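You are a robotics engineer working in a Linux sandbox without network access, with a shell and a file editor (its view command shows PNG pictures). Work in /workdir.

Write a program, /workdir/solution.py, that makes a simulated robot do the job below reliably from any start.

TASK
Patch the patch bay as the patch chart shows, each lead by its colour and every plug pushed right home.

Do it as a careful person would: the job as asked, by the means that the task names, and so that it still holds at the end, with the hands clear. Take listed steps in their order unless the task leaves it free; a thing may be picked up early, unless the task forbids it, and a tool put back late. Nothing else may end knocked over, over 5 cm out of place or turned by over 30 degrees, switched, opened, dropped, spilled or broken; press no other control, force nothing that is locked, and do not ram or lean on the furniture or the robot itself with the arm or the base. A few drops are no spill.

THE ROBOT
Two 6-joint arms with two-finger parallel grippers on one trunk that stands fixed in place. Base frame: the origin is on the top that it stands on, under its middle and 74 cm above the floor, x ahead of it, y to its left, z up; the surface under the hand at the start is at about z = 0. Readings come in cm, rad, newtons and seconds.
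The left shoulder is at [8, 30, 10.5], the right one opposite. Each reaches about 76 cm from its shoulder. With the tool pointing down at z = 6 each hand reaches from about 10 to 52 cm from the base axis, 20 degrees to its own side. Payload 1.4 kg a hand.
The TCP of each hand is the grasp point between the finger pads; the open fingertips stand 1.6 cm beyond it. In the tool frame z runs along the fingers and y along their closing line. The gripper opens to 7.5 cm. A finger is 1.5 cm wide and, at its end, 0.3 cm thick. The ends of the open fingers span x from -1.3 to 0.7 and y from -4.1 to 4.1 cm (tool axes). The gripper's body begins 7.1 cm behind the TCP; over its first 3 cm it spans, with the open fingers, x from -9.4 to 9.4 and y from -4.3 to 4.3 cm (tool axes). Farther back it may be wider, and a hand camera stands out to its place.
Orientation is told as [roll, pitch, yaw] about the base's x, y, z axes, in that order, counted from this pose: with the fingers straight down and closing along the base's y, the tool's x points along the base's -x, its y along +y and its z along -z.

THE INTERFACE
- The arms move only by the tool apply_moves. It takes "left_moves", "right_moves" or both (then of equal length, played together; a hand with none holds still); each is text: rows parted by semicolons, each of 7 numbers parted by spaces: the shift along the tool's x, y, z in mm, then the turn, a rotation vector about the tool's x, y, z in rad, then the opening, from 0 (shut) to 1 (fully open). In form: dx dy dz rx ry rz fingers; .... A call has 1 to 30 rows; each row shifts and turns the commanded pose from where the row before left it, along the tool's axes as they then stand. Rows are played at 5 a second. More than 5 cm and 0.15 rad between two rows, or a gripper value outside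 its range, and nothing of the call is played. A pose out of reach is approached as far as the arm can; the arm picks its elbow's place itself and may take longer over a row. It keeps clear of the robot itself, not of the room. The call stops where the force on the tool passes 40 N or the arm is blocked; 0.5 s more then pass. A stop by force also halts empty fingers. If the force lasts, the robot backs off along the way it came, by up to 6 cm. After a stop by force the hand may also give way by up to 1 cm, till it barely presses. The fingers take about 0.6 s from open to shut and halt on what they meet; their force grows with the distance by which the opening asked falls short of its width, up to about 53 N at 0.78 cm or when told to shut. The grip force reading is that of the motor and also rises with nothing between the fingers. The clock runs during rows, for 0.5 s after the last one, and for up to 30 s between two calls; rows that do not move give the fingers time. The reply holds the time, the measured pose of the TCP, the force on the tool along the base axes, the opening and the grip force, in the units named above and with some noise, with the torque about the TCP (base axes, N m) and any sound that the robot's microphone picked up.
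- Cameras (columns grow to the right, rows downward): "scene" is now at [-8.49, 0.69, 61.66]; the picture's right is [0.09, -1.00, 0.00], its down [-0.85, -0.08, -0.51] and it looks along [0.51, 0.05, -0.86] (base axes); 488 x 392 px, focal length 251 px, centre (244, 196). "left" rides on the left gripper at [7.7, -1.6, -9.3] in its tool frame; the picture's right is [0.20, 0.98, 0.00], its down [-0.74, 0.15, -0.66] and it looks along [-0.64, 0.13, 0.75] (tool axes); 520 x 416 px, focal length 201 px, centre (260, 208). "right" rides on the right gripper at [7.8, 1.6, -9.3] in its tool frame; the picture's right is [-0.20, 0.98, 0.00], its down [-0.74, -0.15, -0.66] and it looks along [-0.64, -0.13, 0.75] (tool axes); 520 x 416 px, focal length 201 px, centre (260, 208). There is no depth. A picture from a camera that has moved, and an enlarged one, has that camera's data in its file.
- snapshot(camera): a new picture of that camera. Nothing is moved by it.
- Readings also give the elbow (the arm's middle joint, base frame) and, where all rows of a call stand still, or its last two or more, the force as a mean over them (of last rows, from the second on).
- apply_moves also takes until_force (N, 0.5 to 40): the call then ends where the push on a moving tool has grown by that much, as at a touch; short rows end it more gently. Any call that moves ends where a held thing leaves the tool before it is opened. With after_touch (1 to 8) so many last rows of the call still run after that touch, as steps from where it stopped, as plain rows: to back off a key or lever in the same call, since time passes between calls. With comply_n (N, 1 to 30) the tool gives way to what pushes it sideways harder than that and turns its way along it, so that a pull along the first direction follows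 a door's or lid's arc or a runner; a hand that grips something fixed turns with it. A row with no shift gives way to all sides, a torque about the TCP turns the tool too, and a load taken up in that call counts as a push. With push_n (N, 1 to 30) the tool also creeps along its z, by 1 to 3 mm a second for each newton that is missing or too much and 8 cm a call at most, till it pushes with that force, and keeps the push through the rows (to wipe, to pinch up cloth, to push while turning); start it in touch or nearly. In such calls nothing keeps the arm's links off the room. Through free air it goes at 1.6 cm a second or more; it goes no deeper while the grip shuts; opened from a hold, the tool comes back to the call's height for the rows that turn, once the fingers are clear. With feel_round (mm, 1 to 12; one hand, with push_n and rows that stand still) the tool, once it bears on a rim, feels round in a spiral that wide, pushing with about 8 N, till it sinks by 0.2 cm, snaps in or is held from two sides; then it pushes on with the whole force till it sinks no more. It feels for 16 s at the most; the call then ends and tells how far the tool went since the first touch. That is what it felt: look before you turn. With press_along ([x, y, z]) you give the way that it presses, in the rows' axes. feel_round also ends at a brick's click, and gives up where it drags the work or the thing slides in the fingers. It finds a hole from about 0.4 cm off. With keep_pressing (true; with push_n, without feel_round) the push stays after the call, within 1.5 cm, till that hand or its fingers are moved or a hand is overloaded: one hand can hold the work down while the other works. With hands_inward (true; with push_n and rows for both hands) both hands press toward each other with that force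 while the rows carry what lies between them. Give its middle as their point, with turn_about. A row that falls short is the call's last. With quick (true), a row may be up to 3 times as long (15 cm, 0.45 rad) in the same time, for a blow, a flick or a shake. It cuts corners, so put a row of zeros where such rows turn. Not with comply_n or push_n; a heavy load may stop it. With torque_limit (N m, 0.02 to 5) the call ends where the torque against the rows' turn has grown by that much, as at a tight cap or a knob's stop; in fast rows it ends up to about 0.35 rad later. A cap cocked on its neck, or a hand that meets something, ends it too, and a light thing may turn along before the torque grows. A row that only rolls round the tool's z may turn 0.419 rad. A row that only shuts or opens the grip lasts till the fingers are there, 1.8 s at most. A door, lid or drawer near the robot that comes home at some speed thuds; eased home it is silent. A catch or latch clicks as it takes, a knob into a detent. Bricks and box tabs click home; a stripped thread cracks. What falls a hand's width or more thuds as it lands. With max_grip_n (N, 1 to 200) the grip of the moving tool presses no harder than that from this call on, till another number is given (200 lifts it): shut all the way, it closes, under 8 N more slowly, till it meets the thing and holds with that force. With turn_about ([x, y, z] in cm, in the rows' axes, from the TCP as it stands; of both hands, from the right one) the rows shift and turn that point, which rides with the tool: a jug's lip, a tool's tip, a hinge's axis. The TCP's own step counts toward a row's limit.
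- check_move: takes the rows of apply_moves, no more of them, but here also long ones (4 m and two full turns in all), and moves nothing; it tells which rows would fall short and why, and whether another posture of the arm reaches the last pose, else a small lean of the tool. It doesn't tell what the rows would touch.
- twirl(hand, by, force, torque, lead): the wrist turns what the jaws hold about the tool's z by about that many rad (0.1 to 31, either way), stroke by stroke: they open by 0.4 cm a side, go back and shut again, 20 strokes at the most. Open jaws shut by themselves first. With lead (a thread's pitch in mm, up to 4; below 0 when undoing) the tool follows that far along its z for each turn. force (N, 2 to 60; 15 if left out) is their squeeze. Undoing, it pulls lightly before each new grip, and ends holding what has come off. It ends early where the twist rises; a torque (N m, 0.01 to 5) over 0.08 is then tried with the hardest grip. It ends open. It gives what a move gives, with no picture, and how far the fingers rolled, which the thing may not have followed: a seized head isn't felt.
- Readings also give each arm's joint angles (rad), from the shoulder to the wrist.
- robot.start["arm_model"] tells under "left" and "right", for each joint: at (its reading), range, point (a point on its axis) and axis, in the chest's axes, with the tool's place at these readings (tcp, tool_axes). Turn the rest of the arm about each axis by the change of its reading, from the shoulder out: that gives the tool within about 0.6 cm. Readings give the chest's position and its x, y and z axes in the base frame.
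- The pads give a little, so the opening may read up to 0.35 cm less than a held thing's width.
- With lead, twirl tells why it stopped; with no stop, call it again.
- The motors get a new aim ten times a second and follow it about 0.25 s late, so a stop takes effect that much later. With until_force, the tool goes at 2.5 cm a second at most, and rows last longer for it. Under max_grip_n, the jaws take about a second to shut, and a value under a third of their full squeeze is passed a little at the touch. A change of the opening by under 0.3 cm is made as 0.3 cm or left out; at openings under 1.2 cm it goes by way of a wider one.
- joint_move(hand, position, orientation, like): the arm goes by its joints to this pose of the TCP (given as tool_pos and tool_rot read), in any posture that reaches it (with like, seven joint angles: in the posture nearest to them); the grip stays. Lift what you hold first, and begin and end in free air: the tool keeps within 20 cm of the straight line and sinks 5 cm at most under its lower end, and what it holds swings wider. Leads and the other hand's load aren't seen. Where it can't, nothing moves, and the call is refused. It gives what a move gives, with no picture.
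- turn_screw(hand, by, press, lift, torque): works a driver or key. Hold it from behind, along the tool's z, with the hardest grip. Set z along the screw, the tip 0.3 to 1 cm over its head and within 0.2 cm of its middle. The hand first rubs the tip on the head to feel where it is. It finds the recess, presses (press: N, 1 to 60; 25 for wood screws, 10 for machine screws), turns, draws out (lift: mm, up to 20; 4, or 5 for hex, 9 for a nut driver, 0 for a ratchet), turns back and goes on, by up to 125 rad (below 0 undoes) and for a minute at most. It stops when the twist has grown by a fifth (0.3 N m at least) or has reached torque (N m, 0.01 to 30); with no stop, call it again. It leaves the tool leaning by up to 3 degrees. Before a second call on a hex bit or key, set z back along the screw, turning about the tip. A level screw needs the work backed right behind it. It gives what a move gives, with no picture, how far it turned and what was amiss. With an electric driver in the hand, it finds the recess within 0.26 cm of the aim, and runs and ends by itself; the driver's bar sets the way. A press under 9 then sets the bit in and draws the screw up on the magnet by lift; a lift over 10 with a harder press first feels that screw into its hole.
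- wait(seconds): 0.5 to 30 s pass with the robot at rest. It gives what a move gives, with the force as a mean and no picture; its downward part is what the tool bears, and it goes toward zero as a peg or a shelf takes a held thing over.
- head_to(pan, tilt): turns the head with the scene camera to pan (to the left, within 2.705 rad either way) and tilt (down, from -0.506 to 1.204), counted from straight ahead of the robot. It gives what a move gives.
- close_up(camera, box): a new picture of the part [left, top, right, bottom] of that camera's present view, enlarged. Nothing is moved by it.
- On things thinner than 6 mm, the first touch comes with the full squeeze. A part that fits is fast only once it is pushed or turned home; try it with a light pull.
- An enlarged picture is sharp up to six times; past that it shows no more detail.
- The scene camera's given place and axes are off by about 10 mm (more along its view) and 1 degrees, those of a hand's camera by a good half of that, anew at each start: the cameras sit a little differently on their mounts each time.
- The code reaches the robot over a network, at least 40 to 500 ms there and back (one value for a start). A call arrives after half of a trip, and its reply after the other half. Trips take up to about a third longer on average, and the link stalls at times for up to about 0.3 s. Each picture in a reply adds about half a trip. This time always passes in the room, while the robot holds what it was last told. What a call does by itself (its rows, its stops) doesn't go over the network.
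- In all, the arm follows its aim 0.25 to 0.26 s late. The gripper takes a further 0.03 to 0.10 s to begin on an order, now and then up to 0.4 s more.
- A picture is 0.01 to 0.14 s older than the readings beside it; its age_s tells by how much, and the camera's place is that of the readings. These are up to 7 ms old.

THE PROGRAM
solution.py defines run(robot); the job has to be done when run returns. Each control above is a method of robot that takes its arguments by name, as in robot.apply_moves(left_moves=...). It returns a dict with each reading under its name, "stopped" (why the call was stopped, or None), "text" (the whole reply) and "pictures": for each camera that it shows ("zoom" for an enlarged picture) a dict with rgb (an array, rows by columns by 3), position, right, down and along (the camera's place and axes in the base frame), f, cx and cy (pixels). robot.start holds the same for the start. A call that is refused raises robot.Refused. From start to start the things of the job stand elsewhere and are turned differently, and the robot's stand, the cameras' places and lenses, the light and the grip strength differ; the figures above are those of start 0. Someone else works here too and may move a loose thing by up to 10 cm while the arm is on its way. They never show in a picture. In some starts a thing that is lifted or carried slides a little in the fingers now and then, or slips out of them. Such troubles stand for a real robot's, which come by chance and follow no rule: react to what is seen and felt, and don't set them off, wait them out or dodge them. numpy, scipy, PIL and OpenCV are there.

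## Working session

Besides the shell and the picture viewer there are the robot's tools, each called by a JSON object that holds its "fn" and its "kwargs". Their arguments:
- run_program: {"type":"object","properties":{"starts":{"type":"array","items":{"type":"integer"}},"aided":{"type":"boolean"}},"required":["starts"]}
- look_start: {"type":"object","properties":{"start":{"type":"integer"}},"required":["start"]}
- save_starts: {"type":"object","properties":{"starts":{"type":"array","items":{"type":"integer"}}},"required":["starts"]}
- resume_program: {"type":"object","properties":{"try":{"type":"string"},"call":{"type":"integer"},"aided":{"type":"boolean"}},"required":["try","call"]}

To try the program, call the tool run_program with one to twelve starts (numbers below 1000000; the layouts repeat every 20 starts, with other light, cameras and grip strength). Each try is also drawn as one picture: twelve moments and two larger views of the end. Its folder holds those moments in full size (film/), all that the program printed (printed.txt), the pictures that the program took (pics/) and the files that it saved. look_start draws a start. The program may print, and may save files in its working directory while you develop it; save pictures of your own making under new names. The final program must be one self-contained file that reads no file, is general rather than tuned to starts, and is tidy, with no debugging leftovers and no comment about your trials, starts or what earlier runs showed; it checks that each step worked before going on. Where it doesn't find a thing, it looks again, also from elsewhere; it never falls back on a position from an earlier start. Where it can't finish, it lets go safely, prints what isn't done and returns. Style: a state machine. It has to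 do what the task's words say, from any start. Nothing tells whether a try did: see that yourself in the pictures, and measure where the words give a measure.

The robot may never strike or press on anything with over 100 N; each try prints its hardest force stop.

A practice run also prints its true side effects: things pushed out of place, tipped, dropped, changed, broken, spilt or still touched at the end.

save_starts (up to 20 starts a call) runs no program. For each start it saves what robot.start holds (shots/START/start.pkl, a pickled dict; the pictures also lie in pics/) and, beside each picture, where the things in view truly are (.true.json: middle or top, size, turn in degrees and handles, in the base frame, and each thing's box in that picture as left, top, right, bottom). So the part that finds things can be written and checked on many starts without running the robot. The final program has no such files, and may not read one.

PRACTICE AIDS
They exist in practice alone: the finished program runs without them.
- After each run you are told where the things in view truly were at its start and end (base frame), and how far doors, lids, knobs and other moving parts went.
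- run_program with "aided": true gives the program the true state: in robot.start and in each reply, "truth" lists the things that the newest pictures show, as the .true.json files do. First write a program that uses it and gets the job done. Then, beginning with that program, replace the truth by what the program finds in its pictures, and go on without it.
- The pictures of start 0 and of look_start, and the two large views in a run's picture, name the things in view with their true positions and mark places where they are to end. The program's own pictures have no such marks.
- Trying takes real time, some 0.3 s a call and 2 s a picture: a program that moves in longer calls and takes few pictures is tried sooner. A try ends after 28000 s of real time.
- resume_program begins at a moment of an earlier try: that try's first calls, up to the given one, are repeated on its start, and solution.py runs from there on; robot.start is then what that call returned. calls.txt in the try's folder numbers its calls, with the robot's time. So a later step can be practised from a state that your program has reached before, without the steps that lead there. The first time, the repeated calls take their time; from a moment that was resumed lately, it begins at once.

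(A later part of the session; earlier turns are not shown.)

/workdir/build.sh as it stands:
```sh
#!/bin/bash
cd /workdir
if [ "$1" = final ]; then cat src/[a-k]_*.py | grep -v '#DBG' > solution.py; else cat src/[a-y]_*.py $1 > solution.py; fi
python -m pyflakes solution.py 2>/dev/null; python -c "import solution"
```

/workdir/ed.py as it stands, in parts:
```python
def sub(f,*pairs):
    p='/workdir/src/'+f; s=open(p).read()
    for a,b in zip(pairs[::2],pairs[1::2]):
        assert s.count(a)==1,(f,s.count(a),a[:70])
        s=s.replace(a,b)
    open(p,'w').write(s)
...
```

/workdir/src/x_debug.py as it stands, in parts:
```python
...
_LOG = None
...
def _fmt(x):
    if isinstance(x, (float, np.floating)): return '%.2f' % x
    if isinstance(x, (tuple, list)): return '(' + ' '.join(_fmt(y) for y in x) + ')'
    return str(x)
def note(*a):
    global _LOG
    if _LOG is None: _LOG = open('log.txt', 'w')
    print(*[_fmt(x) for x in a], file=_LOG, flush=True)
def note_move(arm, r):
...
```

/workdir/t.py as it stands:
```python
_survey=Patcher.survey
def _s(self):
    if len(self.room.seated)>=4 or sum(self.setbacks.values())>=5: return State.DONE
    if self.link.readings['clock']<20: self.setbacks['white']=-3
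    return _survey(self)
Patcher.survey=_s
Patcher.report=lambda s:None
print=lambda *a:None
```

```bash
cd /workdir && cat src/d_bay.py src/e_chart.py src/f_arm.py
```

```text
# ---------------------------------------------------------------- the bay

PRINT_HALF, PRINT_SCALE = np.array([7.5, 14.5]), 16
# Patches of the panel that are matched one by one, as (x, y, half height, half width): jacks, then labels.
JACK_PATCHES = [(x, y, 1.0, 1.0) for x, y, _ in JACKS.reshape(-1, 3)]
LABEL_PATCHES = [(x + 2.0 * np.sign(x), y, 0.875, 1.875) for x, y, _ in JACKS.reshape(-1, 3)]


def plane_points(half, scale):
    """The points of a plane that the pixels of its top view show: rows run along -x, columns along -y."""
    x, y = (h - (np.arange(round(2 * h * scale)) + 0.5) / scale for h in half)
    return np.dstack([*np.meshgrid(x, y, indexing='ij'), np.zeros((len(x), len(y)))])


def top_view(view, image, pose, half, scale):
    """An image resampled on a plane, and where the picture covers it."""
    points = pose.p + plane_points(half, scale) @ pose.R.T
    return sample(image, view.project(points)), view.shows(points)


def blank_print():
    """A stand-in for the panel's print: a light plate with dark jacks."""
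    points = plane_points(PRINT_HALF, PRINT_SCALE)
    away = np.linalg.norm(points[:, :, None] - JACKS.reshape(-1, 3), axis=-1).min(axis=-1)
    outside = np.any(np.abs(points[..., :2]) > BAY_HALF - [0, 0.9], axis=-1)
    return cv2.GaussianBlur((-0.8 * (away < 0.62) - 1.0 * (away < 0.35) - 0.8 * outside).astype(np.float32), (0, 0), 1)


def detail(image, scale):
    """The marks of a top view, without its shading, at four pixels a cm."""
    marks = np.clip(image - cv2.GaussianBlur(image, (0, 0), 0.9 * scale), -0.5, 0.15)
    marks = cv2.GaussianBlur(marks, (0, 0), 0.2 * scale) - cv2.GaussianBlur(marks, (0, 0), 0.9 * scale)
    return cv2.resize(marks, None, fx=4 / scale, fy=4 / scale, interpolation=cv2.INTER_AREA)


def search_panel(view, print_, poses, reach):
    """Rough poses of the panel, best first: each given pose, shifted in its plane to where it fits."""
    wanted = detail(print_, PRINT_SCALE)
    found = []
    for pose in poses:
        flat, covered = top_view(view, view.grey, pose, PRINT_HALF + reach, 8)
        fit = cv2.matchTemplate(detail(flat, 8) * covered[::2, ::2], wanted, cv2.TM_CCORR)
        shift = reach - np.array(np.unravel_index(fit.argmax(), fit.shape)) / 4
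        found.append((fit.max(), Pose(pose.p + pose.R[:, :2] @ shift, pose.R)))
    return [pose for _, pose in sorted(found, key=lambda item: -item[0])]


def match_patches(view, print_, patches, pose, reach):
    """Points of the panel, the pixels that show them and how well they match."""
    flat, covered = top_view(view, view.grey, pose, PRINT_HALF + reach, PRINT_SCALE)
    slack = round(reach * PRINT_SCALE)
    points, seen, worths = [], [], []
    for x, y, *half in patches:
        top, left = np.round((PRINT_HALF - [x, y] - half) * PRINT_SCALE).astype(int)
        rows, columns = np.round(2 * np.array(half) * PRINT_SCALE).astype(int)
        window = np.s_[top:top + rows + 2 * slack, left:left + columns + 2 * slack]
        if covered[window].mean() < 0.85:
            continue
        fit = cv2.matchTemplate(flat[window], print_[top:top + rows, left:left + columns], cv2.TM_CCOEFF_NORMED)
        i, j = np.unravel_index(fit.argmax(), fit.shape)
        if fit[i, j] > 0.55 and 0 < min(i, j) and max(i, j) < 2 * slack:
            fine = [0.5 * (a - c) / (a - 2 * b + c - 1e-9) for a, b, c in (fit[i - 1:i + 2, j], fit[i, j - 1:j + 2])]
            points.append([x, y, 0])
            seen.append([*([x, y] + (slack - np.add((i, j), fine)) / PRINT_SCALE), 0])
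            worths.append(fit[i, j])
    seen = pose.p + np.reshape(seen, (-1, 3)) @ pose.R.T
    return np.reshape(points, (-1, 3)), view.project(seen), np.array(worths)


def fit_panel(view, print_, patches, guess, doubt):
    """The panel's pose and the summed worth of the patches that agree with it."""
    def pose(x):
        return Pose(guess.p + x[:3], turn(x[3:]) @ guess.R)

    def misses(x):
        return view.project(pose(x).p + points @ pose(x).R.T) - pixels

    def residuals(x):
        return np.r_[(2.5 * weights * np.arctan(misses(x) / noise)).ravel(), x / np.repeat(doubt, 3)]

    x = np.zeros(6)
    for reach in (1.25, 0.75, 0.375, 0.375):
        points, pixels, worths = match_patches(view, print_, patches, pose(x), reach)
        if len(points) < 4:
            return guess, 0.0
        weights = ramp(worths, 0.4, 0.85)[:, None]
        scale = view.f / np.linalg.norm(pose(x).p + points @ pose(x).R.T - view.eye, axis=1, keepdims=True)
        for noise in (0.5 * reach * scale, 0.16 * reach * scale):
            x = least_squares(residuals, x, x_scale=np.repeat([1, 0.05], 3), max_nfev=20).x
    agree = np.linalg.norm(misses(x) / scale, axis=1) < 0.08
    return pose(x), float(worths[agree].sum())


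def locate_panel(view, print_, poses, reach, doubt, patches=JACK_PATCHES + LABEL_PATCHES):
    fits = [fit_panel(view, print_, patches, guess, doubt) for guess in search_panel(view, print_, poses, reach)[:3]]
    return max(fits, key=lambda fit: fit[1])


# ---------------------------------------------------------------- the chart, the wall, the fingers

def joined_dots(like):
    """The two thick spots of one colour that a line of that colour joins, the upper one first."""
    depth = cv2.GaussianBlur(cv2.distanceTransform((like > 0.5).astype(np.uint8), cv2.DIST_L2, 5), (0, 0), 1.2)
    spots = np.argwhere((depth == cv2.dilate(depth, np.ones((15, 15)))) & (depth > 2.5))[:, ::-1]
    best, pair = 0, None
    for a in spots:
        for b in spots:
            size = min(depth[a[1], a[0]], depth[b[1], b[0]])
            if b[1] - a[1] > 5 * size and sample(like, np.linspace(a, b, 40)).mean() > 0.6 and size > best:
                best, pair = size, np.array([a, b], float)
    return pair, best


def row_of_dots(grey, known, radius):
    """All six dots of a row, from its coloured ones: the others are light discs at the same pitch."""
    known = known[np.argsort(known[:, 0])]
    gaps = np.diff(known[:, 0])
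    slots = np.r_[0, np.cumsum(np.round(gaps / gaps.min()))].astype(int)
    step, first = np.polyfit(slots, known, 1)
    ring = radius * heading(np.arange(0, 360, 30))[:, :2]

    def lightness(slot):
        spot = first + slot * step
        return sample(grey, spot + 0.4 * ring).mean() - np.median(sample(grey, spot + 1.9 * ring))

    rows = [range(start, start + 6) for start in range(slots[-1] - 5, 1)]
    worths = [min(lightness(slot) for slot in row if slot not in slots) for row in rows]
    if not rows or max(worths) < 0.08:
        return None
    return first + np.array(rows[np.argmax(worths)])[:, None] * step


def read_chart(view):
    """For each colour its back and its front jack's column, and the dots' pixels; None if unclear."""
    found = {colour: joined_dots(view.likeness(colour)) for colour in HUES}
    if any(pair is None for pair, _ in found.values()):
        return None
    radius = np.median([size for _, size in found.values()]) + 1
    rows = [row_of_dots(view.grey, np.array([pair[r] for pair, _ in found.values()]), radius) for r in (0, 1)]
    if any(row is None for row in rows):
        return None
    chart = {colour: tuple(int(np.linalg.norm(rows[r] - pair[r], axis=1).argmin()) for r in (0, 1))
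             for colour, (pair, _) in found.items()}

    def white_line(columns):
        line = np.linspace(rows[0][columns[0]], rows[1][columns[1]], 50)[8:-8]
        aside = unit(line[-1] - line[0])[::-1] * [1, -1]
        middle = np.max([sample(view.grey, line + k * aside) for k in (-1, 0, 1)], axis=0)
        flanks = np.max([sample(view.grey, line + k * radius * aside) for k in (-1, 1)], axis=0)
        return np.median(middle - flanks)

    free = [set(range(6)) - {columns[r] for columns in chart.values()} for r in (0, 1)]
    chart['white'] = max(((back, front) for back in free[0] for front in free[1]), key=white_line)
    return (chart, np.array(rows)) if white_line(chart['white']) > 0.08 else None


def chart_middle(view):
    """The pixel around which the chart's colours gather, beyond the bay."""
    v, u = np.indices(view.grey.shape)
    rays = view.rays(np.dstack([u, v]))
    beyond = (rays[..., 2] > -0.05) | (view.eye[0] - view.eye[2] * rays[..., 0] / np.minimum(rays[..., 2], -0.05) > 60)
    near = [cv2.GaussianBlur(view.likeness(colour) * beyond, (0, 0), 16) for colour in HUES]
    together = np.prod(near, axis=0)
    return np.array(np.unravel_index(together.argmax(), together.shape)[::-1], float)


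def table_edge(view, sign):
    """How far the table reaches on one side, as y = a + b * x; far away if no edge is in view."""
    x = np.arange(16.0, 52.0)
    best, edge = 0.1, (90.0 * sign, 0.0)
    for slope in np.arange(-0.2, 0.21, 0.02):
        starts = sign * np.arange(34, 70, 0.25) - 34 * slope
        line = np.dstack(np.broadcast_arrays(x, starts[:, None] + slope * x, 0))
        inner, outer = (sample(view.grey, view.project(line + [0, sign * d, 0])) for d in (-0.7, 0.7))
        drop = np.percentile(inner - outer, 35, axis=1)
        if drop.max() > best:
            best, edge = drop.max(), (starts[drop.argmax()], slope)
    return edge


def finger_tips(view, other, down):
    """The pixels of both fingertips' ends, from left to right; `other` shows the fingers elsewhere."""
    darker = cv2.GaussianBlur(other.grey - view.grey, (0, 0), 1.0)
    level = max(np.percentile(darker, 96), 0.4)
    count, labels, stats, _ = cv2.connectedComponentsWithStats((darker > 0.45 * level).astype(np.uint8))
    tips = []
    for label in 1 + np.argsort(-stats[1:, cv2.CC_STAT_AREA])[:2]:
        pixels = np.argwhere(labels == label)[:, ::-1]
        depth = pixels @ down
        end = pixels[depth < depth.min() + 0.01 * view.f]
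        tips.append(end.mean(axis=0) - (np.mean(end @ down) - depth.min()) * down)
    return sorted(tips, key=lambda tip: tip[0])


# ---------------------------------------------------------------- the arms

FINGERS_DOWN = np.diag([-1.0, 1.0, -1.0])
SHOULDER, SHOULDER_OFFSET = np.array([6.0, 30.0, 10.5]), 2.0
UPPER_ARM, FOREARM, FOREARM_BEND, WRIST = 26.4, np.hypot(24.5, 6.0), np.arctan2(6.0, 24.5), 7.4
TCP_FROM_WRIST = np.array([4.395, 0.0, 16.63])
LOWEST = np.array([-2.583, -1.536, 0.035, -1.536, 0.035, -2.059])
HIGHEST = np.array([3.019, 2.059, 3.054, 1.536, 3.107, 2.059])
SLACK = np.array([4.5, 13, 10, 8, 8, 8]) / 1000        # how far friction keeps a joint behind its aim, rad
STIFFNESS = np.array([80, 80, 80, 10, 10, 10])         # N m / rad
STROKE, FINGER_END = 7.5, 1.6


class Setback(Exception):
    """A step didn't work."""


def tool_axes(yaw, pitch):
    """Fingers that point along a bearing, `pitch` degrees up from straight down."""
    return about_z(yaw) @ turn([0, -np.radians(pitch), 0]) @ FINGERS_DOWN


def shifted(pose, shift):
    return Pose(pose.p + shift, pose.R)


def placed(plug, pose):
    """A plug that is told in a pose's axes, in the base frame."""
    return Plug(pose.p + pose.R @ plug.centre, pose.R @ plug.axis, plug.score)


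def within(plug, pose):
    return Plug((plug.centre - pose.p) @ pose.R, plug.axis @ pose.R, plug.score)


def between(a, b, share):
    return Pose(a.p + share * (b.p - a.p), a.R @ turn(share * rotvec(a.R.T @ b.R)))


def steps(a, b, length, angle):
    """Poses from a, which is left out, to b, no farther apart than given."""
    count = int(np.ceil(max(np.linalg.norm(b.p - a.p) / length, np.linalg.norm(rotvec(a.R.T @ b.R)) / angle, 1)))
    return [between(a, b, k / count) for k in range(1, count + 1)]


def joints_for(side, pose):
    """Joint angles for a pose of the left (1) or right (-1) tool; those of the stretched arm if it is too far."""
    x, z = pose.R[:, 0], pose.R[:, 2]
    wrist = pose.p - pose.R @ TCP_FROM_WRIST - SHOULDER * [1, side, 1]
    azimuth = np.arctan2(wrist[1], wrist[0])
    out = np.array([np.cos(azimuth), np.sin(azimuth), 0])
    dip = np.arctan2(-z[2], z @ out)
    r, h = wrist @ out - SHOULDER_OFFSET - WRIST * np.cos(dip), wrist[2] + WRIST * np.sin(dip)
    span = np.hypot(r, h)
    rise = np.arctan2(h, r) + np.arccos(min((span ** 2 + UPPER_ARM ** 2 - FOREARM ** 2) / (2 * span * UPPER_ARM), 1))
    fore = FOREARM_BEND - np.arctan2(h - UPPER_ARM * np.sin(rise), r - UPPER_ARM * np.cos(rise))
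    under = -np.sin(dip) * out - np.cos(dip) * UP
    roll = np.arctan2(-pose.R[:, 1] @ under, x @ under)
    swing = np.arcsin(np.clip(z[1] * out[0] - z[0] * out[1], -1, 1))
    return np.array([-side * azimuth, np.pi / 2 - rise, fore + rise, dip - fore, np.pi / 2 + side * swing, -side * roll])


def leeway(q):
    """How far the joints stay from their ends and the elbow from being stretched, in rad."""
    return min((q - LOWEST).min(), (HIGHEST - q).min(), q[2] - FOREARM_BEND - 0.3)


def links(side, q):
    """The elbow, the wrist and the tool's pose at these joint angles."""
    out = np.array([np.cos(q[0]), -side * np.sin(q[0]), 0])

    def ray(rise):
        return np.cos(rise) * out + np.sin(rise) * UP

    fore = q[1] + q[2] - np.pi / 2
    dip, swing, roll = fore + q[3], side * (q[4] - np.pi / 2), -side * q[5]
    elbow = SHOULDER * [1, side, 1] + SHOULDER_OFFSET * out + UPPER_ARM * ray(np.pi / 2 - q[1])
    wrist = elbow + FOREARM * ray(FOREARM_BEND - fore) + WRIST * ray(-dip)
    z = np.cos(swing) * ray(-dip) + np.sin(swing) * np.array([-out[1], out[0], 0])
    under = ray(-dip - np.pi / 2)
    x = np.cos(roll) * under + np.sin(roll) * np.cross(z, under)
    axes = np.column_stack([x, np.cross(z, x), z])
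    return elbow, wrist, Pose(wrist + axes @ TCP_FROM_WRIST, axes)


def pose_at(side, q):
    return links(side, np.clip(q, LOWEST + 0.005, HIGHEST - 0.005))[2]


def eased(side, pose):
    """The pose, leaned toward or away from the shoulder as little as it takes to be within reach."""
    level = unit(np.cross(UP, pose.p - SHOULDER * [1, side, 1]))
    leaned = (Pose(pose.p, turn(np.radians(a) * level) @ pose.R) for a in sorted(range(-45, 46, 3), key=abs))
    return next((other for other in leaned if leeway(joints_for(side, other)) > 0.04), pose)


class Link:
    """The robot and its latest readings."""

    def __init__(self, robot):
        self.robot, self.readings = robot, robot.start

    def move(self, **arguments):
        self.readings = self.robot.apply_moves(**arguments)
        return self.readings

    def picture(self, camera, box=None):
        if box is None:
            return self.robot.snapshot(camera=camera)['pictures'][camera]
        return self.robot.close_up(camera=camera, box=box)['pictures']['zoom']


def zoom_box(view, pixels, margin):
    """A box of the picture's shape that holds these pixels, or as many of them as the picture does."""
    low = np.clip(np.min(pixels, axis=0) - margin, 0, view.size)
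    high = np.clip(np.max(pixels, axis=0) + margin, 0, view.size)
    half = view.size / 2 * np.clip(np.max((high - low) / view.size), 1 / 6, 1)
    middle = np.clip((low + high) / 2, half, view.size - half)
    return [int(x) for x in (*(middle - half), *(middle + half))]


class Arm:
    """One arm with its camera. Aims lead the wanted poses by the joints' friction and give."""

    def __init__(self, link, hand):
        self.link, self.hand, self.side = link, hand, 1 if hand == 'left' else -1
        self.aim, self.opening = self.pose, 1.0
        picture = link.readings['pictures'][hand]
        self.tone = white_balance(picture)
        self.lens = View(picture).within(self.pose)
        self.mount = np.zeros(3)
        self.heard = ''

    @property
    def pose(self):
        position, angles = (self.link.readings[f'{self.hand}_tool_{key}'] for key in ('pos', 'rot'))
        return Pose(np.array(position), Rotation.from_euler('xyz', angles).as_matrix() @ FINGERS_DOWN)

    @property
    def gap(self):
        return self.link.readings[f'{self.hand}_finger_gap']

    def look(self, points=None, margin=0.0):
        """A view in the tool's axes; enlarged around these points of it, with a margin in cm, if any."""
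        box = None
        if points is not None:
            points = np.atleast_2d(points) - self.mount
            scale = self.lens.f / np.linalg.norm(points[0] - self.lens.eye)
            box = zoom_box(self.lens, self.lens.project(points), margin * scale)
        view = View(self.link.picture(self.hand, box), self.tone)
        view.eye, view.axes = self.lens.eye + self.mount, self.lens.axes
        return view

    def play(self, aims):
        """Sends the arm through these aims, one a row."""
        rows = []
        for far in aims:
            for aim in steps(self.aim, far, 4.8, 0.145):
                rows.append((aim, [*10 * (aim.p - self.aim.p) @ self.aim.R, *rotvec(self.aim.R.T @ aim.R), self.opening]))
                self.aim = aim
        self.heard = ''
        for first in range(0, len(rows), 30):
            text = ';'.join(' '.join(f'{x:.5f}' for x in row) for _, row in rows[first:first + 30])
            reply = self.link.move(**{f'{self.hand}_moves': text})
            self.heard += reply['text']
            note_move(self, reply)  #DBG
            if reply['stopped'] or 'out of reach' in reply['text']:
                self.aim = self.pose
                raise Setback(f"the {self.hand} arm didn't get there: {reply['stopped'] or 'out of reach'}")

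    def follow(self, poses, push=None, free=True):
        """Takes the tool through these poses. `push` is a force for it to bear on what it meets."""
        q = joints_for(self.side, self.pose)
        path = np.array([q] + [joints_for(self.side, pose) for pose in poses])
        aims = []
        for k in range(1, len(path)):
            lead = SLACK * np.tanh((path[min(k + 2, len(path) - 1)] - path[max(k - 3, 0)]) / 0.002)
            if push is not None:
                lead = self.give(path[k], push)
            aims.append(pose_at(self.side, path[k] + lead))
        self.play(aims + aims[-1:])
        if free and push is None:
            q = joints_for(self.side, self.pose)
            lag = np.clip(joints_for(self.side, self.aim) - q, -1.3 * SLACK, 1.3 * SLACK)
            self.aim = links(self.side, q + lag)[2]

    def give(self, q, force):
        """How far each joint gives way under a force at the TCP."""
        here = links(self.side, q)[2].p
        levers = np.array([links(self.side, q + step)[2].p - here for step in 1e-5 * np.eye(6)]) / 1e-3
        return levers @ force / STIFFNESS

    def glide(self, pose, step=1.5, free=True):
        """A straight move at `step` cm a row."""
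        self.follow(steps(self.pose, pose, step, 0.06 * step), free=free)

    def settle(self, pose, within_cm=0.15):
        """A straight move, made up for once if it ends off the mark."""
        self.glide(pose)
        if np.linalg.norm(self.pose.p - pose.p) > within_cm:
            self.glide(pose)

    def relax(self):
        """Takes off any push."""
        self.play(steps(self.aim, self.pose, 2.0, 0.08))

    def grip(self, gap):
        self.opening = min(gap / STROKE, 1.0)
        self.play([self.aim] * 2)
```

```bash
cd /workdir && cat src/g_plan.py
```

```text
# ---------------------------------------------------------------- planning

PIN_GAP, BARREL_GAP, TIGHT_GAP, LOOKING_GAP, LETTING_GAP = 2.2, 2.8, 2.0, 3.5, 2.5
PIN_GRIP = TIP - 0.45                  # where along a plug the TCP stands to take its pin
HOLD = np.array([0.2, 0.0, 0.7])       # the barrel's middle in the hand that plugs it in
HOLD_ANGLE = 30                        # between that hand's fingers and the plug, in degrees
TETHER = 21.0                          # how far a plug can be taken from its lead's other one
Grasp = namedtuple('Grasp', 'cost side pose gap')
Meeting = namedtuple('Meeting', 'give yaw')


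@functools.lru_cache(maxsize=None)
def finger_balls(gap):
    """Balls (x, y, z, radius) that fill the two fingers, in the tool's axes."""
    balls = []
    for depth in (0.2, 1.0, 2.0, 3.2, 4.5, 6.0, 7.5):
        radius = min(0.15 + 0.12 * depth, 1.0)
        for x in np.linspace(radius - 0.5 - 0.87 * depth, 0.7 - radius, 2 + int(0.6 * depth)):
            balls += [(x, y * (gap / 2 + radius), FINGER_END - depth, radius) for y in (-1, 1)]
    return np.array(balls)


@functools.lru_cache(maxsize=None)
def body_balls(side):
    """The same for the gripper's rail, its motor and its camera."""
    rail = [(x, y, -8.4, 1.3) for x in (-8.1, -5, -2, 1) for y in (-4.3, -1.5, 1.5, 4.3)]
    return np.array(rail + [(-4.4, 0, -12.5, 4.0), (5, -side, -11.5, 1.2), (8.6, -1.7 * side, -10.3, 2.4)])


def plug_balls(plug):
    places = [(TIP - 0.3, PIN_RADIUS), (3.0, PIN_RADIUS), (2.0, PIN_RADIUS)]
    places += [(along, BARREL_RADIUS) for along in (1.0, 0.0, -1.0)]
    return np.array([(*(plug.centre + along * plug.axis), radius) for along, radius in places])


def moved_balls(balls, pose):
    return np.column_stack([pose.p + balls[:, :3] @ pose.R.T, balls[:, 3]])


class Room:
    """What the hands have to keep clear of."""

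    def __init__(self, bay, edges):
        self.bay, self.edges = bay, edges
        self.seated = {}       # colour by jack, as (row, column)
        self.loose = []        # (colour, plug)

    def mouth(self, jack):
        return self.bay.p + self.bay.R @ JACKS[jack]

    def from_bay(self, points):
        beyond = np.abs((points - self.bay.p) @ self.bay.R)[..., :2] - BAY_HALF
        beyond = np.concatenate([beyond, points[..., 2:] - PANEL_Z - 0.1], axis=-1)
        return np.linalg.norm(np.maximum(beyond, 0), axis=-1) + np.minimum(beyond.max(axis=-1), 0)

    def catch(self, plug):
        """Where a lead that runs straight back from this plug meets the bay, and how far it is under it."""
        line = plug.centre * [1, 1, 0] - np.arange(2, 17.5, 0.5)[:, None] * heading(bearing(plug.axis))
        distances = self.from_bay(line + UP)
        return line[np.argmax(distances <= max(distances.min(), 0))], 0.5 * np.sum(distances < 0.5)

    def space(self, balls):
        """The least distance of these balls from the bay, its plugs, the walls and the robot's mast."""
        points = balls[:, :3]
        distances = [self.from_bay(points), np.hypot(points[:, 0], points[:, 1]) - 5.5]
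        distances += [np.sign(a) * (a + b * points[:, 0] - points[:, 1]) for a, b in self.edges]
        for jack in self.seated:
            away = points - self.mouth(jack)
            away[:, 2] -= np.clip(away[:, 2], 0, 3.2)
            distances.append(np.linalg.norm(away, axis=1) - BARREL_RADIUS)
        return (np.min(distances, axis=0) - balls[:, 3]).min()

    def clearance(self, side, pose, gap, held=None, floor=-9.0):
        """How near the arm comes to anything; fingers and a held plug may go down to `floor`."""
        elbow, wrist, _ = links(side, joints_for(side, pose))
        ends = finger_balls(round(gap, 1))
        ends = moved_balls(ends if held is None else np.vstack([ends, plug_balls(held)]), pose)
        body = np.vstack([moved_balls(body_balls(side), pose), [(*elbow, 6.0), (*wrist, 4.5)]])
        own = np.vstack([ends, body[:-2]])
        arm = np.linspace(SHOULDER * [1, side, 1], elbow, 7)
        columns = [(SHOULDER[0], y * SHOULDER[1], z) for y in (1, -1) for z in (2, 6, 10)]
        from_robot = np.linalg.norm(own[:, None, :3] - np.vstack([arm, columns]), axis=-1) - own[:, 3:] - 4.2
        return min(from_robot.min(), self.space(ends), (ends[:, 2] - ends[:, 3]).min() - floor,
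                   self.space(body) - 0.4, (body[:, 2] - body[:, 3]).min() - 2.0)

    def others(self, plug):
        """The loose plugs but that one."""
        return [other for _, other in self.loose if np.linalg.norm(other.centre - plug.centre) > 1.2]

    def crowding(self, pose, gap, others):
        """How near the fingers come to other plugs."""
        if not others:
            return np.inf
        fingers = moved_balls(finger_balls(round(gap, 1)), pose)
        plugs = np.vstack([plug_balls(other) for other in others])
        return (np.linalg.norm(fingers[:, None, :3] - plugs[:, :3], axis=-1) - fingers[:, 3:] - plugs[:, 3]).min()


def sweep(side, a, b):
    """Poses along the line from a to b that turn the tool the way its joints can go."""
    qa, qb = joints_for(side, a), joints_for(side, b)
    count = int(np.ceil(max(np.abs(qb - qa).max() / 0.11, np.linalg.norm(b.p - a.p) / 3.0,
                            np.linalg.norm(rotvec(a.R.T @ b.R)) / 0.11, 1)))
    poses = []
    for share in np.arange(1, count) / count:
        arc = links(side, qa + share * (qb - qa))[2]
        line = eased(side, Pose(a.p + share * (b.p - a.p), arc.R))
        poses.append(line if leeway(joints_for(side, line)) > 0 else arc)
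    return poses + [b]


def route(room, side, start, goal, gap, held=None):
    """The lowest way to a pose that keeps clear: up, across and down."""
    def clearance(pose):
        return room.clearance(side, pose, gap, held, floor=1.0)

    wanted = min(1.5, clearance(start) - 0.2, clearance(goal) - 0.2)
    best = (-np.inf, None)
    for level in (0, 7, 9, 11, 13, 15.5, 18, 21, 25):
        if 0 < level < min(start.p[2], goal.p[2]):
            continue
        up, down = (eased(side, shifted(pose, UP * (level - pose.p[2]))) if level > pose.p[2] else pose
                    for pose in (start, goal))
        across = sweep(side, up, down)
        poses = sweep(side, start, up) * (up is not start) + across + sweep(side, down, goal) * (down is not goal)
        least = min(clearance(pose) for pose in poses)
        if least >= wanted and min(clearance(pose) for pose in across[len(across) // 2:][:1]) >= min(1.5, wanted + 1):
            return poses
        if least > best[0] + 0.2:
            best = (least, poses)
    return best[1]


def across_plug(plug, along, ahead, pitch, roll):
    """The tool's pose with the fingertips just past a lying plug's axis, `along` cm from the barrel's middle.

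    The camera is on the pin's side if `ahead` is 1, and on the cable's side if it is -1.
    """
    x = ahead * plug.axis
    z = unit(x * x[2] - UP)
    axes = turn(np.radians(roll) * x) @ np.column_stack([x, np.cross(z, x), z]) @ turn([0, -np.radians(pitch), 0])
    return Pose(plug.centre + along * plug.axis - 0.9 * axes[:, 2], axes)


def best_grasp(room, plug, sides, by_pin, least=0.2):
    """The best way to take a lying plug by its pin, or else by its barrel; None if there is none."""
    if by_pin:
        ways = itertools.product([PIN_GAP], [PIN_GRIP], [1], (0, -5, -10), (0, 10, -10, 20, -20))
    else:
        ways = itertools.product((BARREL_GAP, TIGHT_GAP), [0.3], (1, -1), range(-30, 31, 15), (0, 17, -17))
    others, found = room.others(plug), []
    for gap, *way in ways:
        pose = across_plug(plug, *way)
        above = shifted(pose, -2.5 * pose.R[:, 2])
        for side in sides:
            free = min(leeway(joints_for(side, pose)), leeway(joints_for(side, above)))
            if free < 0.04:
                continue
            # A fingertip may graze the bay's wall to get in behind a barrel.
            clear = min(room.clearance(side, pose, gap) + (not by_pin), room.clearance(side, above, gap) + 0.6 * (not by_pin),
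                        room.crowding(pose, gap, others) + 0.5)
            if clear > least:
                cost = (0.03 * (abs(way[2]) + abs(way[3])) + 0.4 * (gap == TIGHT_GAP) - 4 * min(free, 0.25)
                        - 1.5 * min(clear, 1.6) + 0.02 * flat_distance(pose.p, SHOULDER * [1, side, 1]))
                found.append(Grasp(cost, side, pose, gap))
    return min(found, key=lambda grasp: grasp.cost, default=None)


def way_out(room, side, start, held, catch):
    """Poses that draw a lead out from where it is caught under the bay, level and as far as the arm can."""
    plug, best = placed(held, start), (-np.inf, [start])
    for swing in range(-70, 71, 10):
        way = heading(bearing(plug.axis) + swing)
        if room.from_bay(catch + 5 * way + UP) < room.from_bay(catch + UP) + 1.5:
            continue
        path = [start]
        for pose in steps(start, shifted(start, (catch + 30 * way - plug.centre) * [1, 1, 0]), 1.5, 1):
            line = heading(bearing(pose.p - catch))
            axes = about_z(np.clip(bearing(line @ about_z(bearing(plug.axis))), -6 * len(path), 6 * len(path))) @ start.R
            pose = eased(side, Pose(pose.p, axes))
            if (pose.R[:, 2] @ axes[:, 2] < 0.9 or leeway(joints_for(side, pose)) < 0.04 or pose.p[0] < 4
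                    or abs(pose.p[1]) > max(30, abs(start.p[1])) or room.clearance(side, pose, 1.3, held) < 1):
                break
            path.append(pose)
        best = max(best, (flat_distance(path[-1].p, catch) - 0.04 * abs(swing), path), key=lambda item: item[0])
    return best[1]


def resting_pose(room, side, pose, held, anchor, reach):
    """Where a hand can lay its plug down so that the pin is easy to pick up; None if nowhere."""
    now = placed(held, pose)
    others = room.others(now)
    spots = np.mgrid[14:42:2.0, -36:37:2.0, 0.7:1].reshape(3, -1).T
    costs = 0.1 * np.linalg.norm(spots - now.centre, axis=1) + np.maximum(7 - room.from_bay(spots), 0)
    for other in others:
        costs += np.maximum(6 - np.linalg.norm(spots - other.centre - other.axis, axis=1), 0)
    costs += 0.8 * np.maximum(np.linalg.norm((spots - anchor)[:, :2], axis=1) - reach, 0)
    turns = sorted(range(-170, 180, 20), key=abs)
    ways = sorted((cost + 0.008 * abs(a), k, a) for k, cost in enumerate(costs) if cost < costs.min() + 6 for a in turns)
    slope = np.degrees(np.arctan2(held.axis[2], abs(held.axis[0]))) * np.sign(held.axis[0])
    for _, k, angle in ways[:3000]:
        lying = Plug(spots[k], heading(bearing(now.axis) + angle), 1.0)
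        pick = across_plug(lying, PIN_GRIP, 1, 0, 0)
        if not any(leeway(joints_for(s, pick)) > 0.2 and room.clearance(s, pick, PIN_GAP) > 2 for s in (1, -1)):
            continue
        for pitch in sorted(range(-30, 31, 10), key=lambda a: abs(a + slope))[:3]:
            axes = tool_axes(bearing(-np.sign(held.axis[0]) * lying.axis), pitch)
            lay = Pose(lying.centre - axes @ held.centre, axes)
            balls = moved_balls(np.vstack([finger_balls(1.3), plug_balls(held)]), lay)
            lay = shifted(lay, UP * (0.25 - (balls[:, 2] - balls[:, 3]).min()))
            if (min(leeway(joints_for(side, shifted(lay, UP * z))) for z in (0, 2.5)) > 0.06
                    and room.clearance(side, lay, BARREL_GAP, held) > 1 and room.crowding(lay, BARREL_GAP, others) > 0.5):
                return lay
    return None


def barrel_hold(plug, yaw, angle=HOLD_ANGLE):
    """The pose in which a hand that comes along a bearing holds an upright plug for plugging it in."""
    level = unit(heading(yaw) - plug.axis * (heading(yaw) @ plug.axis))
    cos, sin = np.cos(np.radians(angle)), np.sin(np.radians(angle))
    x, z = sin * plug.axis - cos * level, cos * plug.axis + sin * level
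    axes = np.column_stack([x, np.cross(z, x), z])
    return Pose(plug.centre - axes @ HOLD, axes)


def stand_off(hold, distance):
    """A pose from which the open fingers come sideways onto an upright barrel."""
    return shifted(hold, distance * hold.R @ unit([0.77, 0, -0.64]))


def backed_off(pose):
    return shifted(pose, pose.R @ [1.0, 0, -7.0])


def meeting(room, side, held, mouth, tether):
    """Where a hand that holds a pin offers the plug, and along which bearing the other hand comes."""
    lean = np.degrees(np.arctan2(held.axis[2], held.axis[0]))
    ways = []
    for x, y, z, swing in itertools.product(range(16, 31, 2), range(-6, 7, 3), (12, 13.5, 15, 17, 19), (0, -12, 12)):
        place = np.array([x, y, z], float)
        cost = 0.3 * z + 0.06 * abs(x - 22) + 0.04 * abs(swing) + 0.08 * abs(y - mouth[1])
        if tether is not None:
            cost += 0.5 * max(np.linalg.norm(place - tether) - TETHER + 3, 0)
        ways.append((cost, Meeting(Pose(place, tool_axes(swing - 90 * side, 75 - lean)), swing + 60 * side)))
    for _, way in sorted(ways, key=lambda item: item[0]):
        hold = barrel_hold(placed(held, way.give), way.yaw)
        poses = [(side, way.give), (side, backed_off(way.give)), (-side, hold), (-side, stand_off(hold, 5))]
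        if all(leeway(joints_for(s, pose)) > 0.15 and room.clearance(s, pose, LOOKING_GAP) > 1.8 for s, pose in poses):
            return way
    raise Setback('there is no room to hand the plug over')


def over_jack(panel, jack, held, yaw, height):
    """The tool's pose that has the held plug square to the panel, its tip at a height over a jack."""
    level = unit(UP - held.axis * held.axis[2])
    across = heading(yaw) @ panel.R.T
    axes = (np.column_stack([-panel.R[:, 2], across, np.cross(across, panel.R[:, 2])])
            @ np.array([held.axis, level, np.cross(held.axis, level)]))
    return Pose(panel.p + panel.R @ (JACKS[jack] + height * UP) - axes @ (held.centre + TIP * held.axis), axes)


def plugging_yaw(room, side, jack, held):
    """The bearing, counted on the bay, along which a hand best reaches to a jack."""
    def merit(yaw):
        poses = [over_jack(room.bay, jack, held, yaw, height) for height in (-PIN_LENGTH, 4.0)]
        free = min(leeway(joints_for(side, pose)) for pose in poses)
        clear = room.clearance(side, poses[0], LETTING_GAP)
        return 10 * min(free, 0.35) + 2 * min(clear, 1.2) - 0.01 * abs(yaw + 25 * side)

    return max(range(-50, 51, 5), key=merit)
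```

```bash
cd /workdir && cat src/h_eyes.py; cat sm.py; cat ed.py
```

```text
# ---------------------------------------------------------------- looking

HEAD_TILT = 0.95
ALL_ROUND = heading(np.arange(0, 360, 7.5))
FINGER_TIP = np.array([0.45, 0.12, FINGER_END])     # the corner that the camera sees, beyond half the gap


def level_pose(pose):
    return Pose(np.array([*pose.p[:2], PANEL_Z]), about_z(bearing(pose.R[:, 0])))


def fan(axis, about, degrees):
    return turn(np.radians(degrees)[:, None] * about) @ axis


class Head:
    """The scene camera, set level by the bay's panel."""

    def __init__(self, link, tilt):
        self.link = link
        link.robot.head_to(pan=0.0, tilt=tilt)
        picture = link.picture('scene')
        self.tone = white_balance(picture)
        self.lens = View(picture, self.tone)
        self.shift, self.rotation = np.zeros(3), np.eye(3)

    def look(self, points=None, margin=0, pixels=None):
        if points is not None:
            pixels = self.lens.project(points)
        box = None if pixels is None else zoom_box(self.lens, pixels, margin)
        return View(self.link.picture('scene', box), self.tone).move(self.shift, self.rotation)

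    def look_at_bay(self, bay):
        corners = np.array([[x, y, 0] for x in (-9, 9) for y in (-16, 16)])
        return self.look(bay.p + corners @ bay.R.T)

    def find_bay(self, print_, patches, last=None):
        """The panel's pose and the view that shows it."""
        for anew in (last is None, True):
            if anew:
                poses = [Pose(np.array([32, 0, PANEL_Z]), about_z(a)) for a in range(-45, 46, 3)]
                last = search_panel(self.look(), print_, poses, 16)[0]
            view = self.look_at_bay(last)
            poses = [Pose(last.p, about_z(a) @ last.R) for a in (-3, 0, 3)]
            panel, worth = locate_panel(view, print_, poses, 6, (2, 0.03), patches)
            note('scene bay', panel.p, round(bearing(panel.R[:, 0]), 1), round(worth, 1))  #DBG
            if worth > 6:
                return panel, view
        raise Setback("the bay isn't in view")

    def set_level(self, panel):
        self.rotation = turn_onto(panel.R[:, 2], UP)
        middle = self.lens.eye + self.rotation @ (panel.p - self.lens.eye)
        self.shift = UP * (PANEL_Z - middle[2])
        self.lens.move(self.shift, self.rotation)
        return level_pose(Pose(middle, self.rotation @ panel.R))

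    def read_chart(self):
        middle = chart_middle(self.lens)
        for half in (70, 95, 55):
            found = read_chart(self.look(pixels=[middle + [15, 0]], margin=np.array([half, 1])))
            if found:
                return found[0]
        raise Setback("the chart can't be read")


def lying_plugs(view, room, colour, near=None, reach=np.inf):
    """Plugs of a colour that lie on the table or on the bay, in a view."""
    def hidden(points, height):
        """Whether the line of sight to these points passes through a plugged-in plug or the bay."""
        behind = np.zeros(len(points), bool)
        for z in np.arange(height + 0.5, 11.1, 1.0):
            on_way = points + (view.eye - points) * ((z - points[:, 2:]) / (view.eye[2] - points[:, 2:]))
            behind |= room.from_bay(on_way) < -1.0
            for jack, plugged in room.seated.items():
                if plugged == colour and z > PANEL_Z:
                    behind |= np.linalg.norm((on_way - room.mouth(jack))[:, :2], axis=1) < 1.4
        return behind

    found = []
    for height in (BARREL_RADIUS, PANEL_Z + BARREL_RADIUS):
        def allowed(points):
            off = room.from_bay(points * [1, 1, 0] + PANEL_Z * UP)
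            fits = (off > -0.05) & (points[:, 0] > 4) & (points[:, 0] < 54) if height < PANEL_Z else off < 0.01
            if near is not None:
                fits &= np.linalg.norm((points - near)[:, :2], axis=1) < reach
            return fits & ~hidden(points, height)

        anchor = np.array([*(room.bay.p if near is None else near)[:2], height])
        found += find_plugs(view, colour, anchor, UP, ALL_ROUND, allowed)
    return best_apart(found)


def best_apart(plugs):
    """The plugs by their score, without those that repeat a better one."""
    kept = []
    for plug in sorted(plugs, key=lambda plug: -plug.score):
        if all(flat_distance(plug.centre, other.centre) > 1.3 for other in kept):
            kept.append(plug)
    return kept


def calibrate(arm):
    """Finds where the hand's camera really sits, by where it shows the fingertips at two openings."""
    views, tips = [], []
    for gap in (STROKE, 2.5):
        arm.grip(gap)
        views.append(arm.look([FINGER_TIP * [1, 0, 1]], 5.0))
        tips.append([FINGER_TIP * [1, y, 1] + [0, y * arm.gap / 2, 0] for y in (-1, 1)])
    down = unit(views[0].project(FINGER_TIP - [0.5, 0, 1]) - views[0].project(FINGER_TIP))
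    seen = [(view, tip, pixel) for view, other, pair in zip(views, views[::-1], tips)
            for tip, pixel in zip(pair, finger_tips(view, other, down))]
    mark(views[1], 'fingers', points=[p for _, _, p in seen])  #DBG
    if len(seen) < 4:
        return False
    fit = least_squares(lambda x: np.concatenate([view.project(tip - x) - pixel for view, tip, pixel in seen]),
                        np.zeros(3), loss='soft_l1')
    note('mount', arm.hand, fit.x, fit.fun)  #DBG
    if np.abs(fit.fun).max() > 5 or np.linalg.norm(fit.x) > 2.5:
        return False
    arm.mount = arm.mount + fit.x
    return True


def closest_fit(view, colour, guess, normal, axes, reach, apart):
    """The plug that a close view shows best near a guess; None if there is none."""
    found = find_plugs(view, colour, guess.centre, normal, axes,
                       lambda points: np.linalg.norm(points - guess.centre, axis=1) < reach, 0.15, apart)[:3]
    like = view.likeness(colour)
    fits = [fit_plug(view, like, plug, (0.8, 0.25)) for plug in found]
    fits = [plug._replace(score=plug.score * rough.score ** 0.3) for plug, rough in zip(fits, found)]
    best = max(fits, key=lambda plug: plug.score - 0.08 * np.linalg.norm(plug.centre - guess.centre), default=None)
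    note('sight', [round(p.score, 2) for p in found], best and (best.score, best.centre - guess.centre, best.axis))  #DBG
    if best is None or best.score <= 0.35: mark(view, 'none', fits)  #DBG
    return best if best is not None and best.score > 0.35 else None


def sight_lying(arm, colour, guess):
    """A lying plug's pose from a hand's close look. Its cable may hold its rear up."""
    pose, floor = arm.pose, PANEL_Z * (guess.centre[2] > PANEL_Z)
    view = arm.look([within(guess, pose).centre + 1.2 * within(guess, pose).axis], 4.0).placed(pose)
    axes = fan(heading(bearing(guess.axis)), UP, np.arange(-36, 37, 6))
    plug = closest_fit(view, colour, guess, UP, np.vstack([axes, unit(axes - 0.35 * UP), -axes]), 2.2, 0.3)
    if plug is None:
        return None
    aimed = aim_at_tip([view], plug, 0.1)
    if aimed.score > 0.35:
        plug = aimed._replace(score=plug.score)
    mark(view, 'lying', [plug])  #DBG
    slope = np.clip(-plug.axis[2], 0, 0.8) * ramp(-plug.axis[2], 0.08, 0.16)
    tip = plug.centre + TIP * plug.axis
    rest = floor + BARREL_RADIUS - 0.4 * ramp(slope, 0, 0.1)
    note('lying', round(aimed.score, 2), 'tip', tip, 'slope', -plug.axis[2], 'rest', rest)  #DBG
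    tip = view.on_plane(view.project(tip), UP * (rest + np.clip(0.4 * (tip[2] - rest), -0.3, 0.5)))
    axis = np.sqrt(1 - slope ** 2) * heading(bearing(plug.axis)) - slope * UP
    return Plug(np.array([*tip[:2], rest]) - TIP * axis, axis, plug.score)


def sight_offered(arm, colour, guess, reach):
    """The pose of the plug that the other hand holds up, from a hand's close look."""
    pose = arm.pose
    view = arm.look([within(guess, pose).centre], reach + 2.4).placed(pose)
    normal = unit(guess.centre - view.eye)
    aside = unit(np.cross(normal, guess.axis))
    axes = np.vstack([fan(guess.axis, normal, np.arange(-36, 37, 6)) @ turn(lean * aside).T for lean in (-0.35, 0, 0.35)])
    plug = closest_fit(view, colour, guess, normal, axes, reach, 0)
    if plug is not None: mark(view, 'offer', [plug]); note('offer', *within(plug, pose)[:2])  #DBG
    return plug


class Held:
    """The plug in the hand that plugs it in, in that tool's axes, as its camera shows it."""

    def __init__(self, arm, colour, plug):
        self.arm, self.colour, self.plug, self.views = arm, colour, plug, []

    @property
    def root(self):
        return self.plug.centre + BARREL_HALF * self.plug.axis

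    @property
    def tip(self):
        return self.plug.centre + TIP * self.plug.axis

    def follow(self, view):
        """Finds the barrel's front again, and tells whether it has moved in the fingers."""
        like = view.likeness(self.colour)
        guesses = [self.plug._replace(centre=self.plug.centre + d * self.plug.axis) for d in (0, -0.5, 0.5, -1.0, 1.0)]
        fits = [fit_plug(view, like, guesses[0], (0.3, 0.03), (0.25, 0.12, 0.08), True)]
        if fits[0].score < 0.85:
            fits += [fit_plug(view, like, guess, (0.4, 0.08), held=True) for guess in guesses]
        fit = max(fits, key=lambda plug: plug.score)
        if fit.score < 0.45:
            mark(view, 'lost', [fit])  #DBG
            raise Setback(f"the {self.colour} plug isn't to be seen in the fingers")
        shift = fit.centre + BARREL_HALF * fit.axis - self.root
        moved = np.linalg.norm(np.cross(shift, unit(self.root - view.eye))) > 0.08
        note('follow', round(fit.score, 2), shift, 'MOVED' * int(moved))  #DBG
        if moved:
            self.plug, self.views = fit, []
        return moved

    def measure(self):
        """Looks closely at the plug while its tip is in free air."""
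        if not 0.9 < self.arm.gap < 1.6:
            raise Setback(f'the {self.colour} plug has left the fingers')
        view = self.arm.look([self.root + 0.9 * self.plug.axis], 2.6)
        self.follow(view)
        self.views.append(view)
        like = view.likeness(self.colour)
        plug = fit_plug(view, like, self.plug, (0.5, 0.03), (0.12, 0.08), True)
        plug = aim_at_tip(self.views, plug, 0.11)
        plug = fit_plug(view, like, plug, (0.5, 0.003), (0.08,), True)
        self.plug = aim_at_tip(self.views, plug, 0.03)
        mark(view, 'held', [self.plug])  #DBG
        note('held', self.plug.centre, np.degrees([np.arctan2(*self.plug.axis[[0, 2]]), self.plug.axis[1]]), 'tip', self.tip, round(self.plug.score, 2))  #DBG


class Target:
    """A jack as the plugging hand's camera shows it.

    The hand is turned a few degrees from its readings; `skew` is that turn, found by the level panel.
    """

    def __init__(self, arm, room, print_, jack):
        self.arm, self.room, self.print_, self.jack = arm, room, print_, jack
        self.panel, self.skew = room.bay, np.eye(3)

    @property
    def mouth(self):
        return self.panel.p + self.panel.R @ JACKS[self.jack]

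    @property
    def hand(self):
        pose = self.arm.pose
        return Pose(pose.p, self.skew @ pose.R)

    def offset(self, point):
        """Where a point of the tool is, from the jack's mouth."""
        return self.hand.p + self.hand.R @ point - self.mouth

    def pose(self, plug, yaw, height, aside=0.0):
        """The pose to ask of the arm for the plug's tip to stand at that height over the jack."""
        pose = over_jack(self.panel, self.jack, plug, yaw, height)
        return Pose(pose.p + aside, self.skew.T @ pose.R)

    def adopt(self, panel, hand):
        upright = turn_onto(panel.R[:, 2], UP)
        self.skew = upright @ self.skew
        self.panel = Pose(hand.p + upright @ (panel.p - hand.p), upright @ panel.R)

    def search(self):
        """Finds the panel in the whole picture, though the bay may have been moved."""
        hand = self.hand
        view = self.arm.look().placed(hand)
        found = []
        for reach, yaws in ((3, (-4, 0, 4)), (13, range(-20, 21, 5))):
            turns = [turn(np.radians(angles)) for angles in itertools.product((-4, 0, 4), (-4, 0, 4), yaws)]
            poses = [Pose(hand.p + Q @ (self.panel.p - hand.p), Q @ self.panel.R) for Q in turns]
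            found.append(locate_panel(view, self.print_, poses, reach, (1.0, 0.06)))
            best = max(found, key=lambda fit: fit[1])[0]
            found += [fit_panel(view, self.print_, JACK_PATCHES + LABEL_PATCHES, shifted(best, y * best.R[:, 1]), (1, 0.03))
                      for y in (-8, -4, 4, 8)]
            found.sort(key=lambda fit: -fit[1])
            panel, worth = found[0]
            rival = max([w for other, w in found if np.linalg.norm(other.p - panel.p) > 2], default=0)
            note('search', reach, round(worth, 1), round(rival, 1), panel.p - self.panel.p, np.degrees(rotvec(panel.R @ self.panel.R.T)))  #DBG
            if worth > 4.5 and worth > rival + 0.8:
                mark(view, 'panel', panel=panel)  #DBG
                return self.adopt(panel, hand)
        mark(view, 'nopanel', panel=panel)  #DBG
        raise Setback("the hand's camera doesn't find the panel")

    def look(self, held):
        """A look at the jack and the plug together. Tells whether the plug has moved in the fingers."""
        hand = self.hand
        inward = self.panel.p + self.panel.R @ (JACKS[self.jack] * [0, 0.7, 0])
        spots = (np.array([self.mouth, inward]) - hand.p) @ hand.R
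        close = self.arm.look([*spots, held.root - 0.5 * held.plug.axis], 3.0)
        moved = held.follow(close)
        patches = JACK_PATCHES + LABEL_PATCHES
        panel, worth = fit_panel(close.placed(hand), self.print_, patches, self.panel, (0.5, 0.015))
        if worth < 4:
            panel, worth = fit_panel(self.arm.look().placed(hand), self.print_, patches, self.panel, (0.5, 0.02))
        if worth < 3.5:
            self.search()
        else:
            self.adopt(panel, hand)
        mark(close.placed(self.hand), 'jack', [placed(held.plug, self.hand)], self.panel, self.mouth)  #DBG
        note('jack', round(worth, 1), 'tip', self.offset(held.tip), 'root', self.offset(held.root), 'skew', np.degrees(rotvec(self.skew)))  #DBG
        return moved


#!/usr/bin/env python3
"""one-line-per-pick summary of logs"""
import sys,glob,re
for d in sorted(glob.glob('/workdir/runs/%s_start*'%sys.argv[1])):
    try: L=open(d+'/log.txt').read().split('\n')
    except Exception: print(d,'no log'); continue
    print('##',d.split('/')[-1]); cur=''; pic=0; ok=0
    for l in L:
        w=l.split()
        if l.startswith('  pic'): pic=int(w[1])
        elif l.startswith('====='):
            if w[1]=='APPROACH':
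                if cur: print(cur)
                cur=' t%.0f #%d %s%s%s'%(float(w[-1]),pic+1,w[2][0],w[3][1:],w[4][:-1])
            elif w[1] in('FREE','SHIFT','HAND_OVER','ENTER','PRESS'): cur+=' '+w[1][:2]
        elif l.startswith('SETBACK'): cur+=' !!#%d '%pic+l[8:100]
        elif l.startswith('free'): cur+='(%s)'%w[-1]
        elif l.startswith('press'): cur+=' %s%s:%s'%(w[1],'s'*('snap' in l),w[-1])
        elif l.startswith('released'): cur+=' OK '+w[1]; ok+=1
        elif l.startswith('jack') and cur.rstrip('.').endswith('EN'): cur+='.'
        elif l.startswith('NOTE'): cur+=' <'+l[5:]+'>'
    print(cur); print(' seated',ok)
def sub(f,*pairs):
    p='/workdir/src/'+f; s=open(p).read()
    for a,b in zip(pairs[::2],pairs[1::2]):
        assert s.count(a)==1,(f,s.count(a),a[:70])
        s=s.replace(a,b)
    open(p,'w').write(s)
def block(f,start,end,new):
    p='/workdir/src/'+f; s=open(p).read(); assert s.count(start)==1,(f,start,s.count(start))
    i=s.index(start); j=len(s) if end is None else s.index(end,i+1)
    open(p,'w').write(s[:i]+new+s[j:])
```

```bash
cd /workdir && python - <<'E'
from ed import *
sub('x_debug.py',"    print(*[_fmt(x) for x in a], file=_LOG, flush=True)","    _LOG.write(' '.join(_fmt(x) for x in a) + '\\n'); _LOG.flush()")
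E
./build.sh t.py
```

```text
(no output)
```

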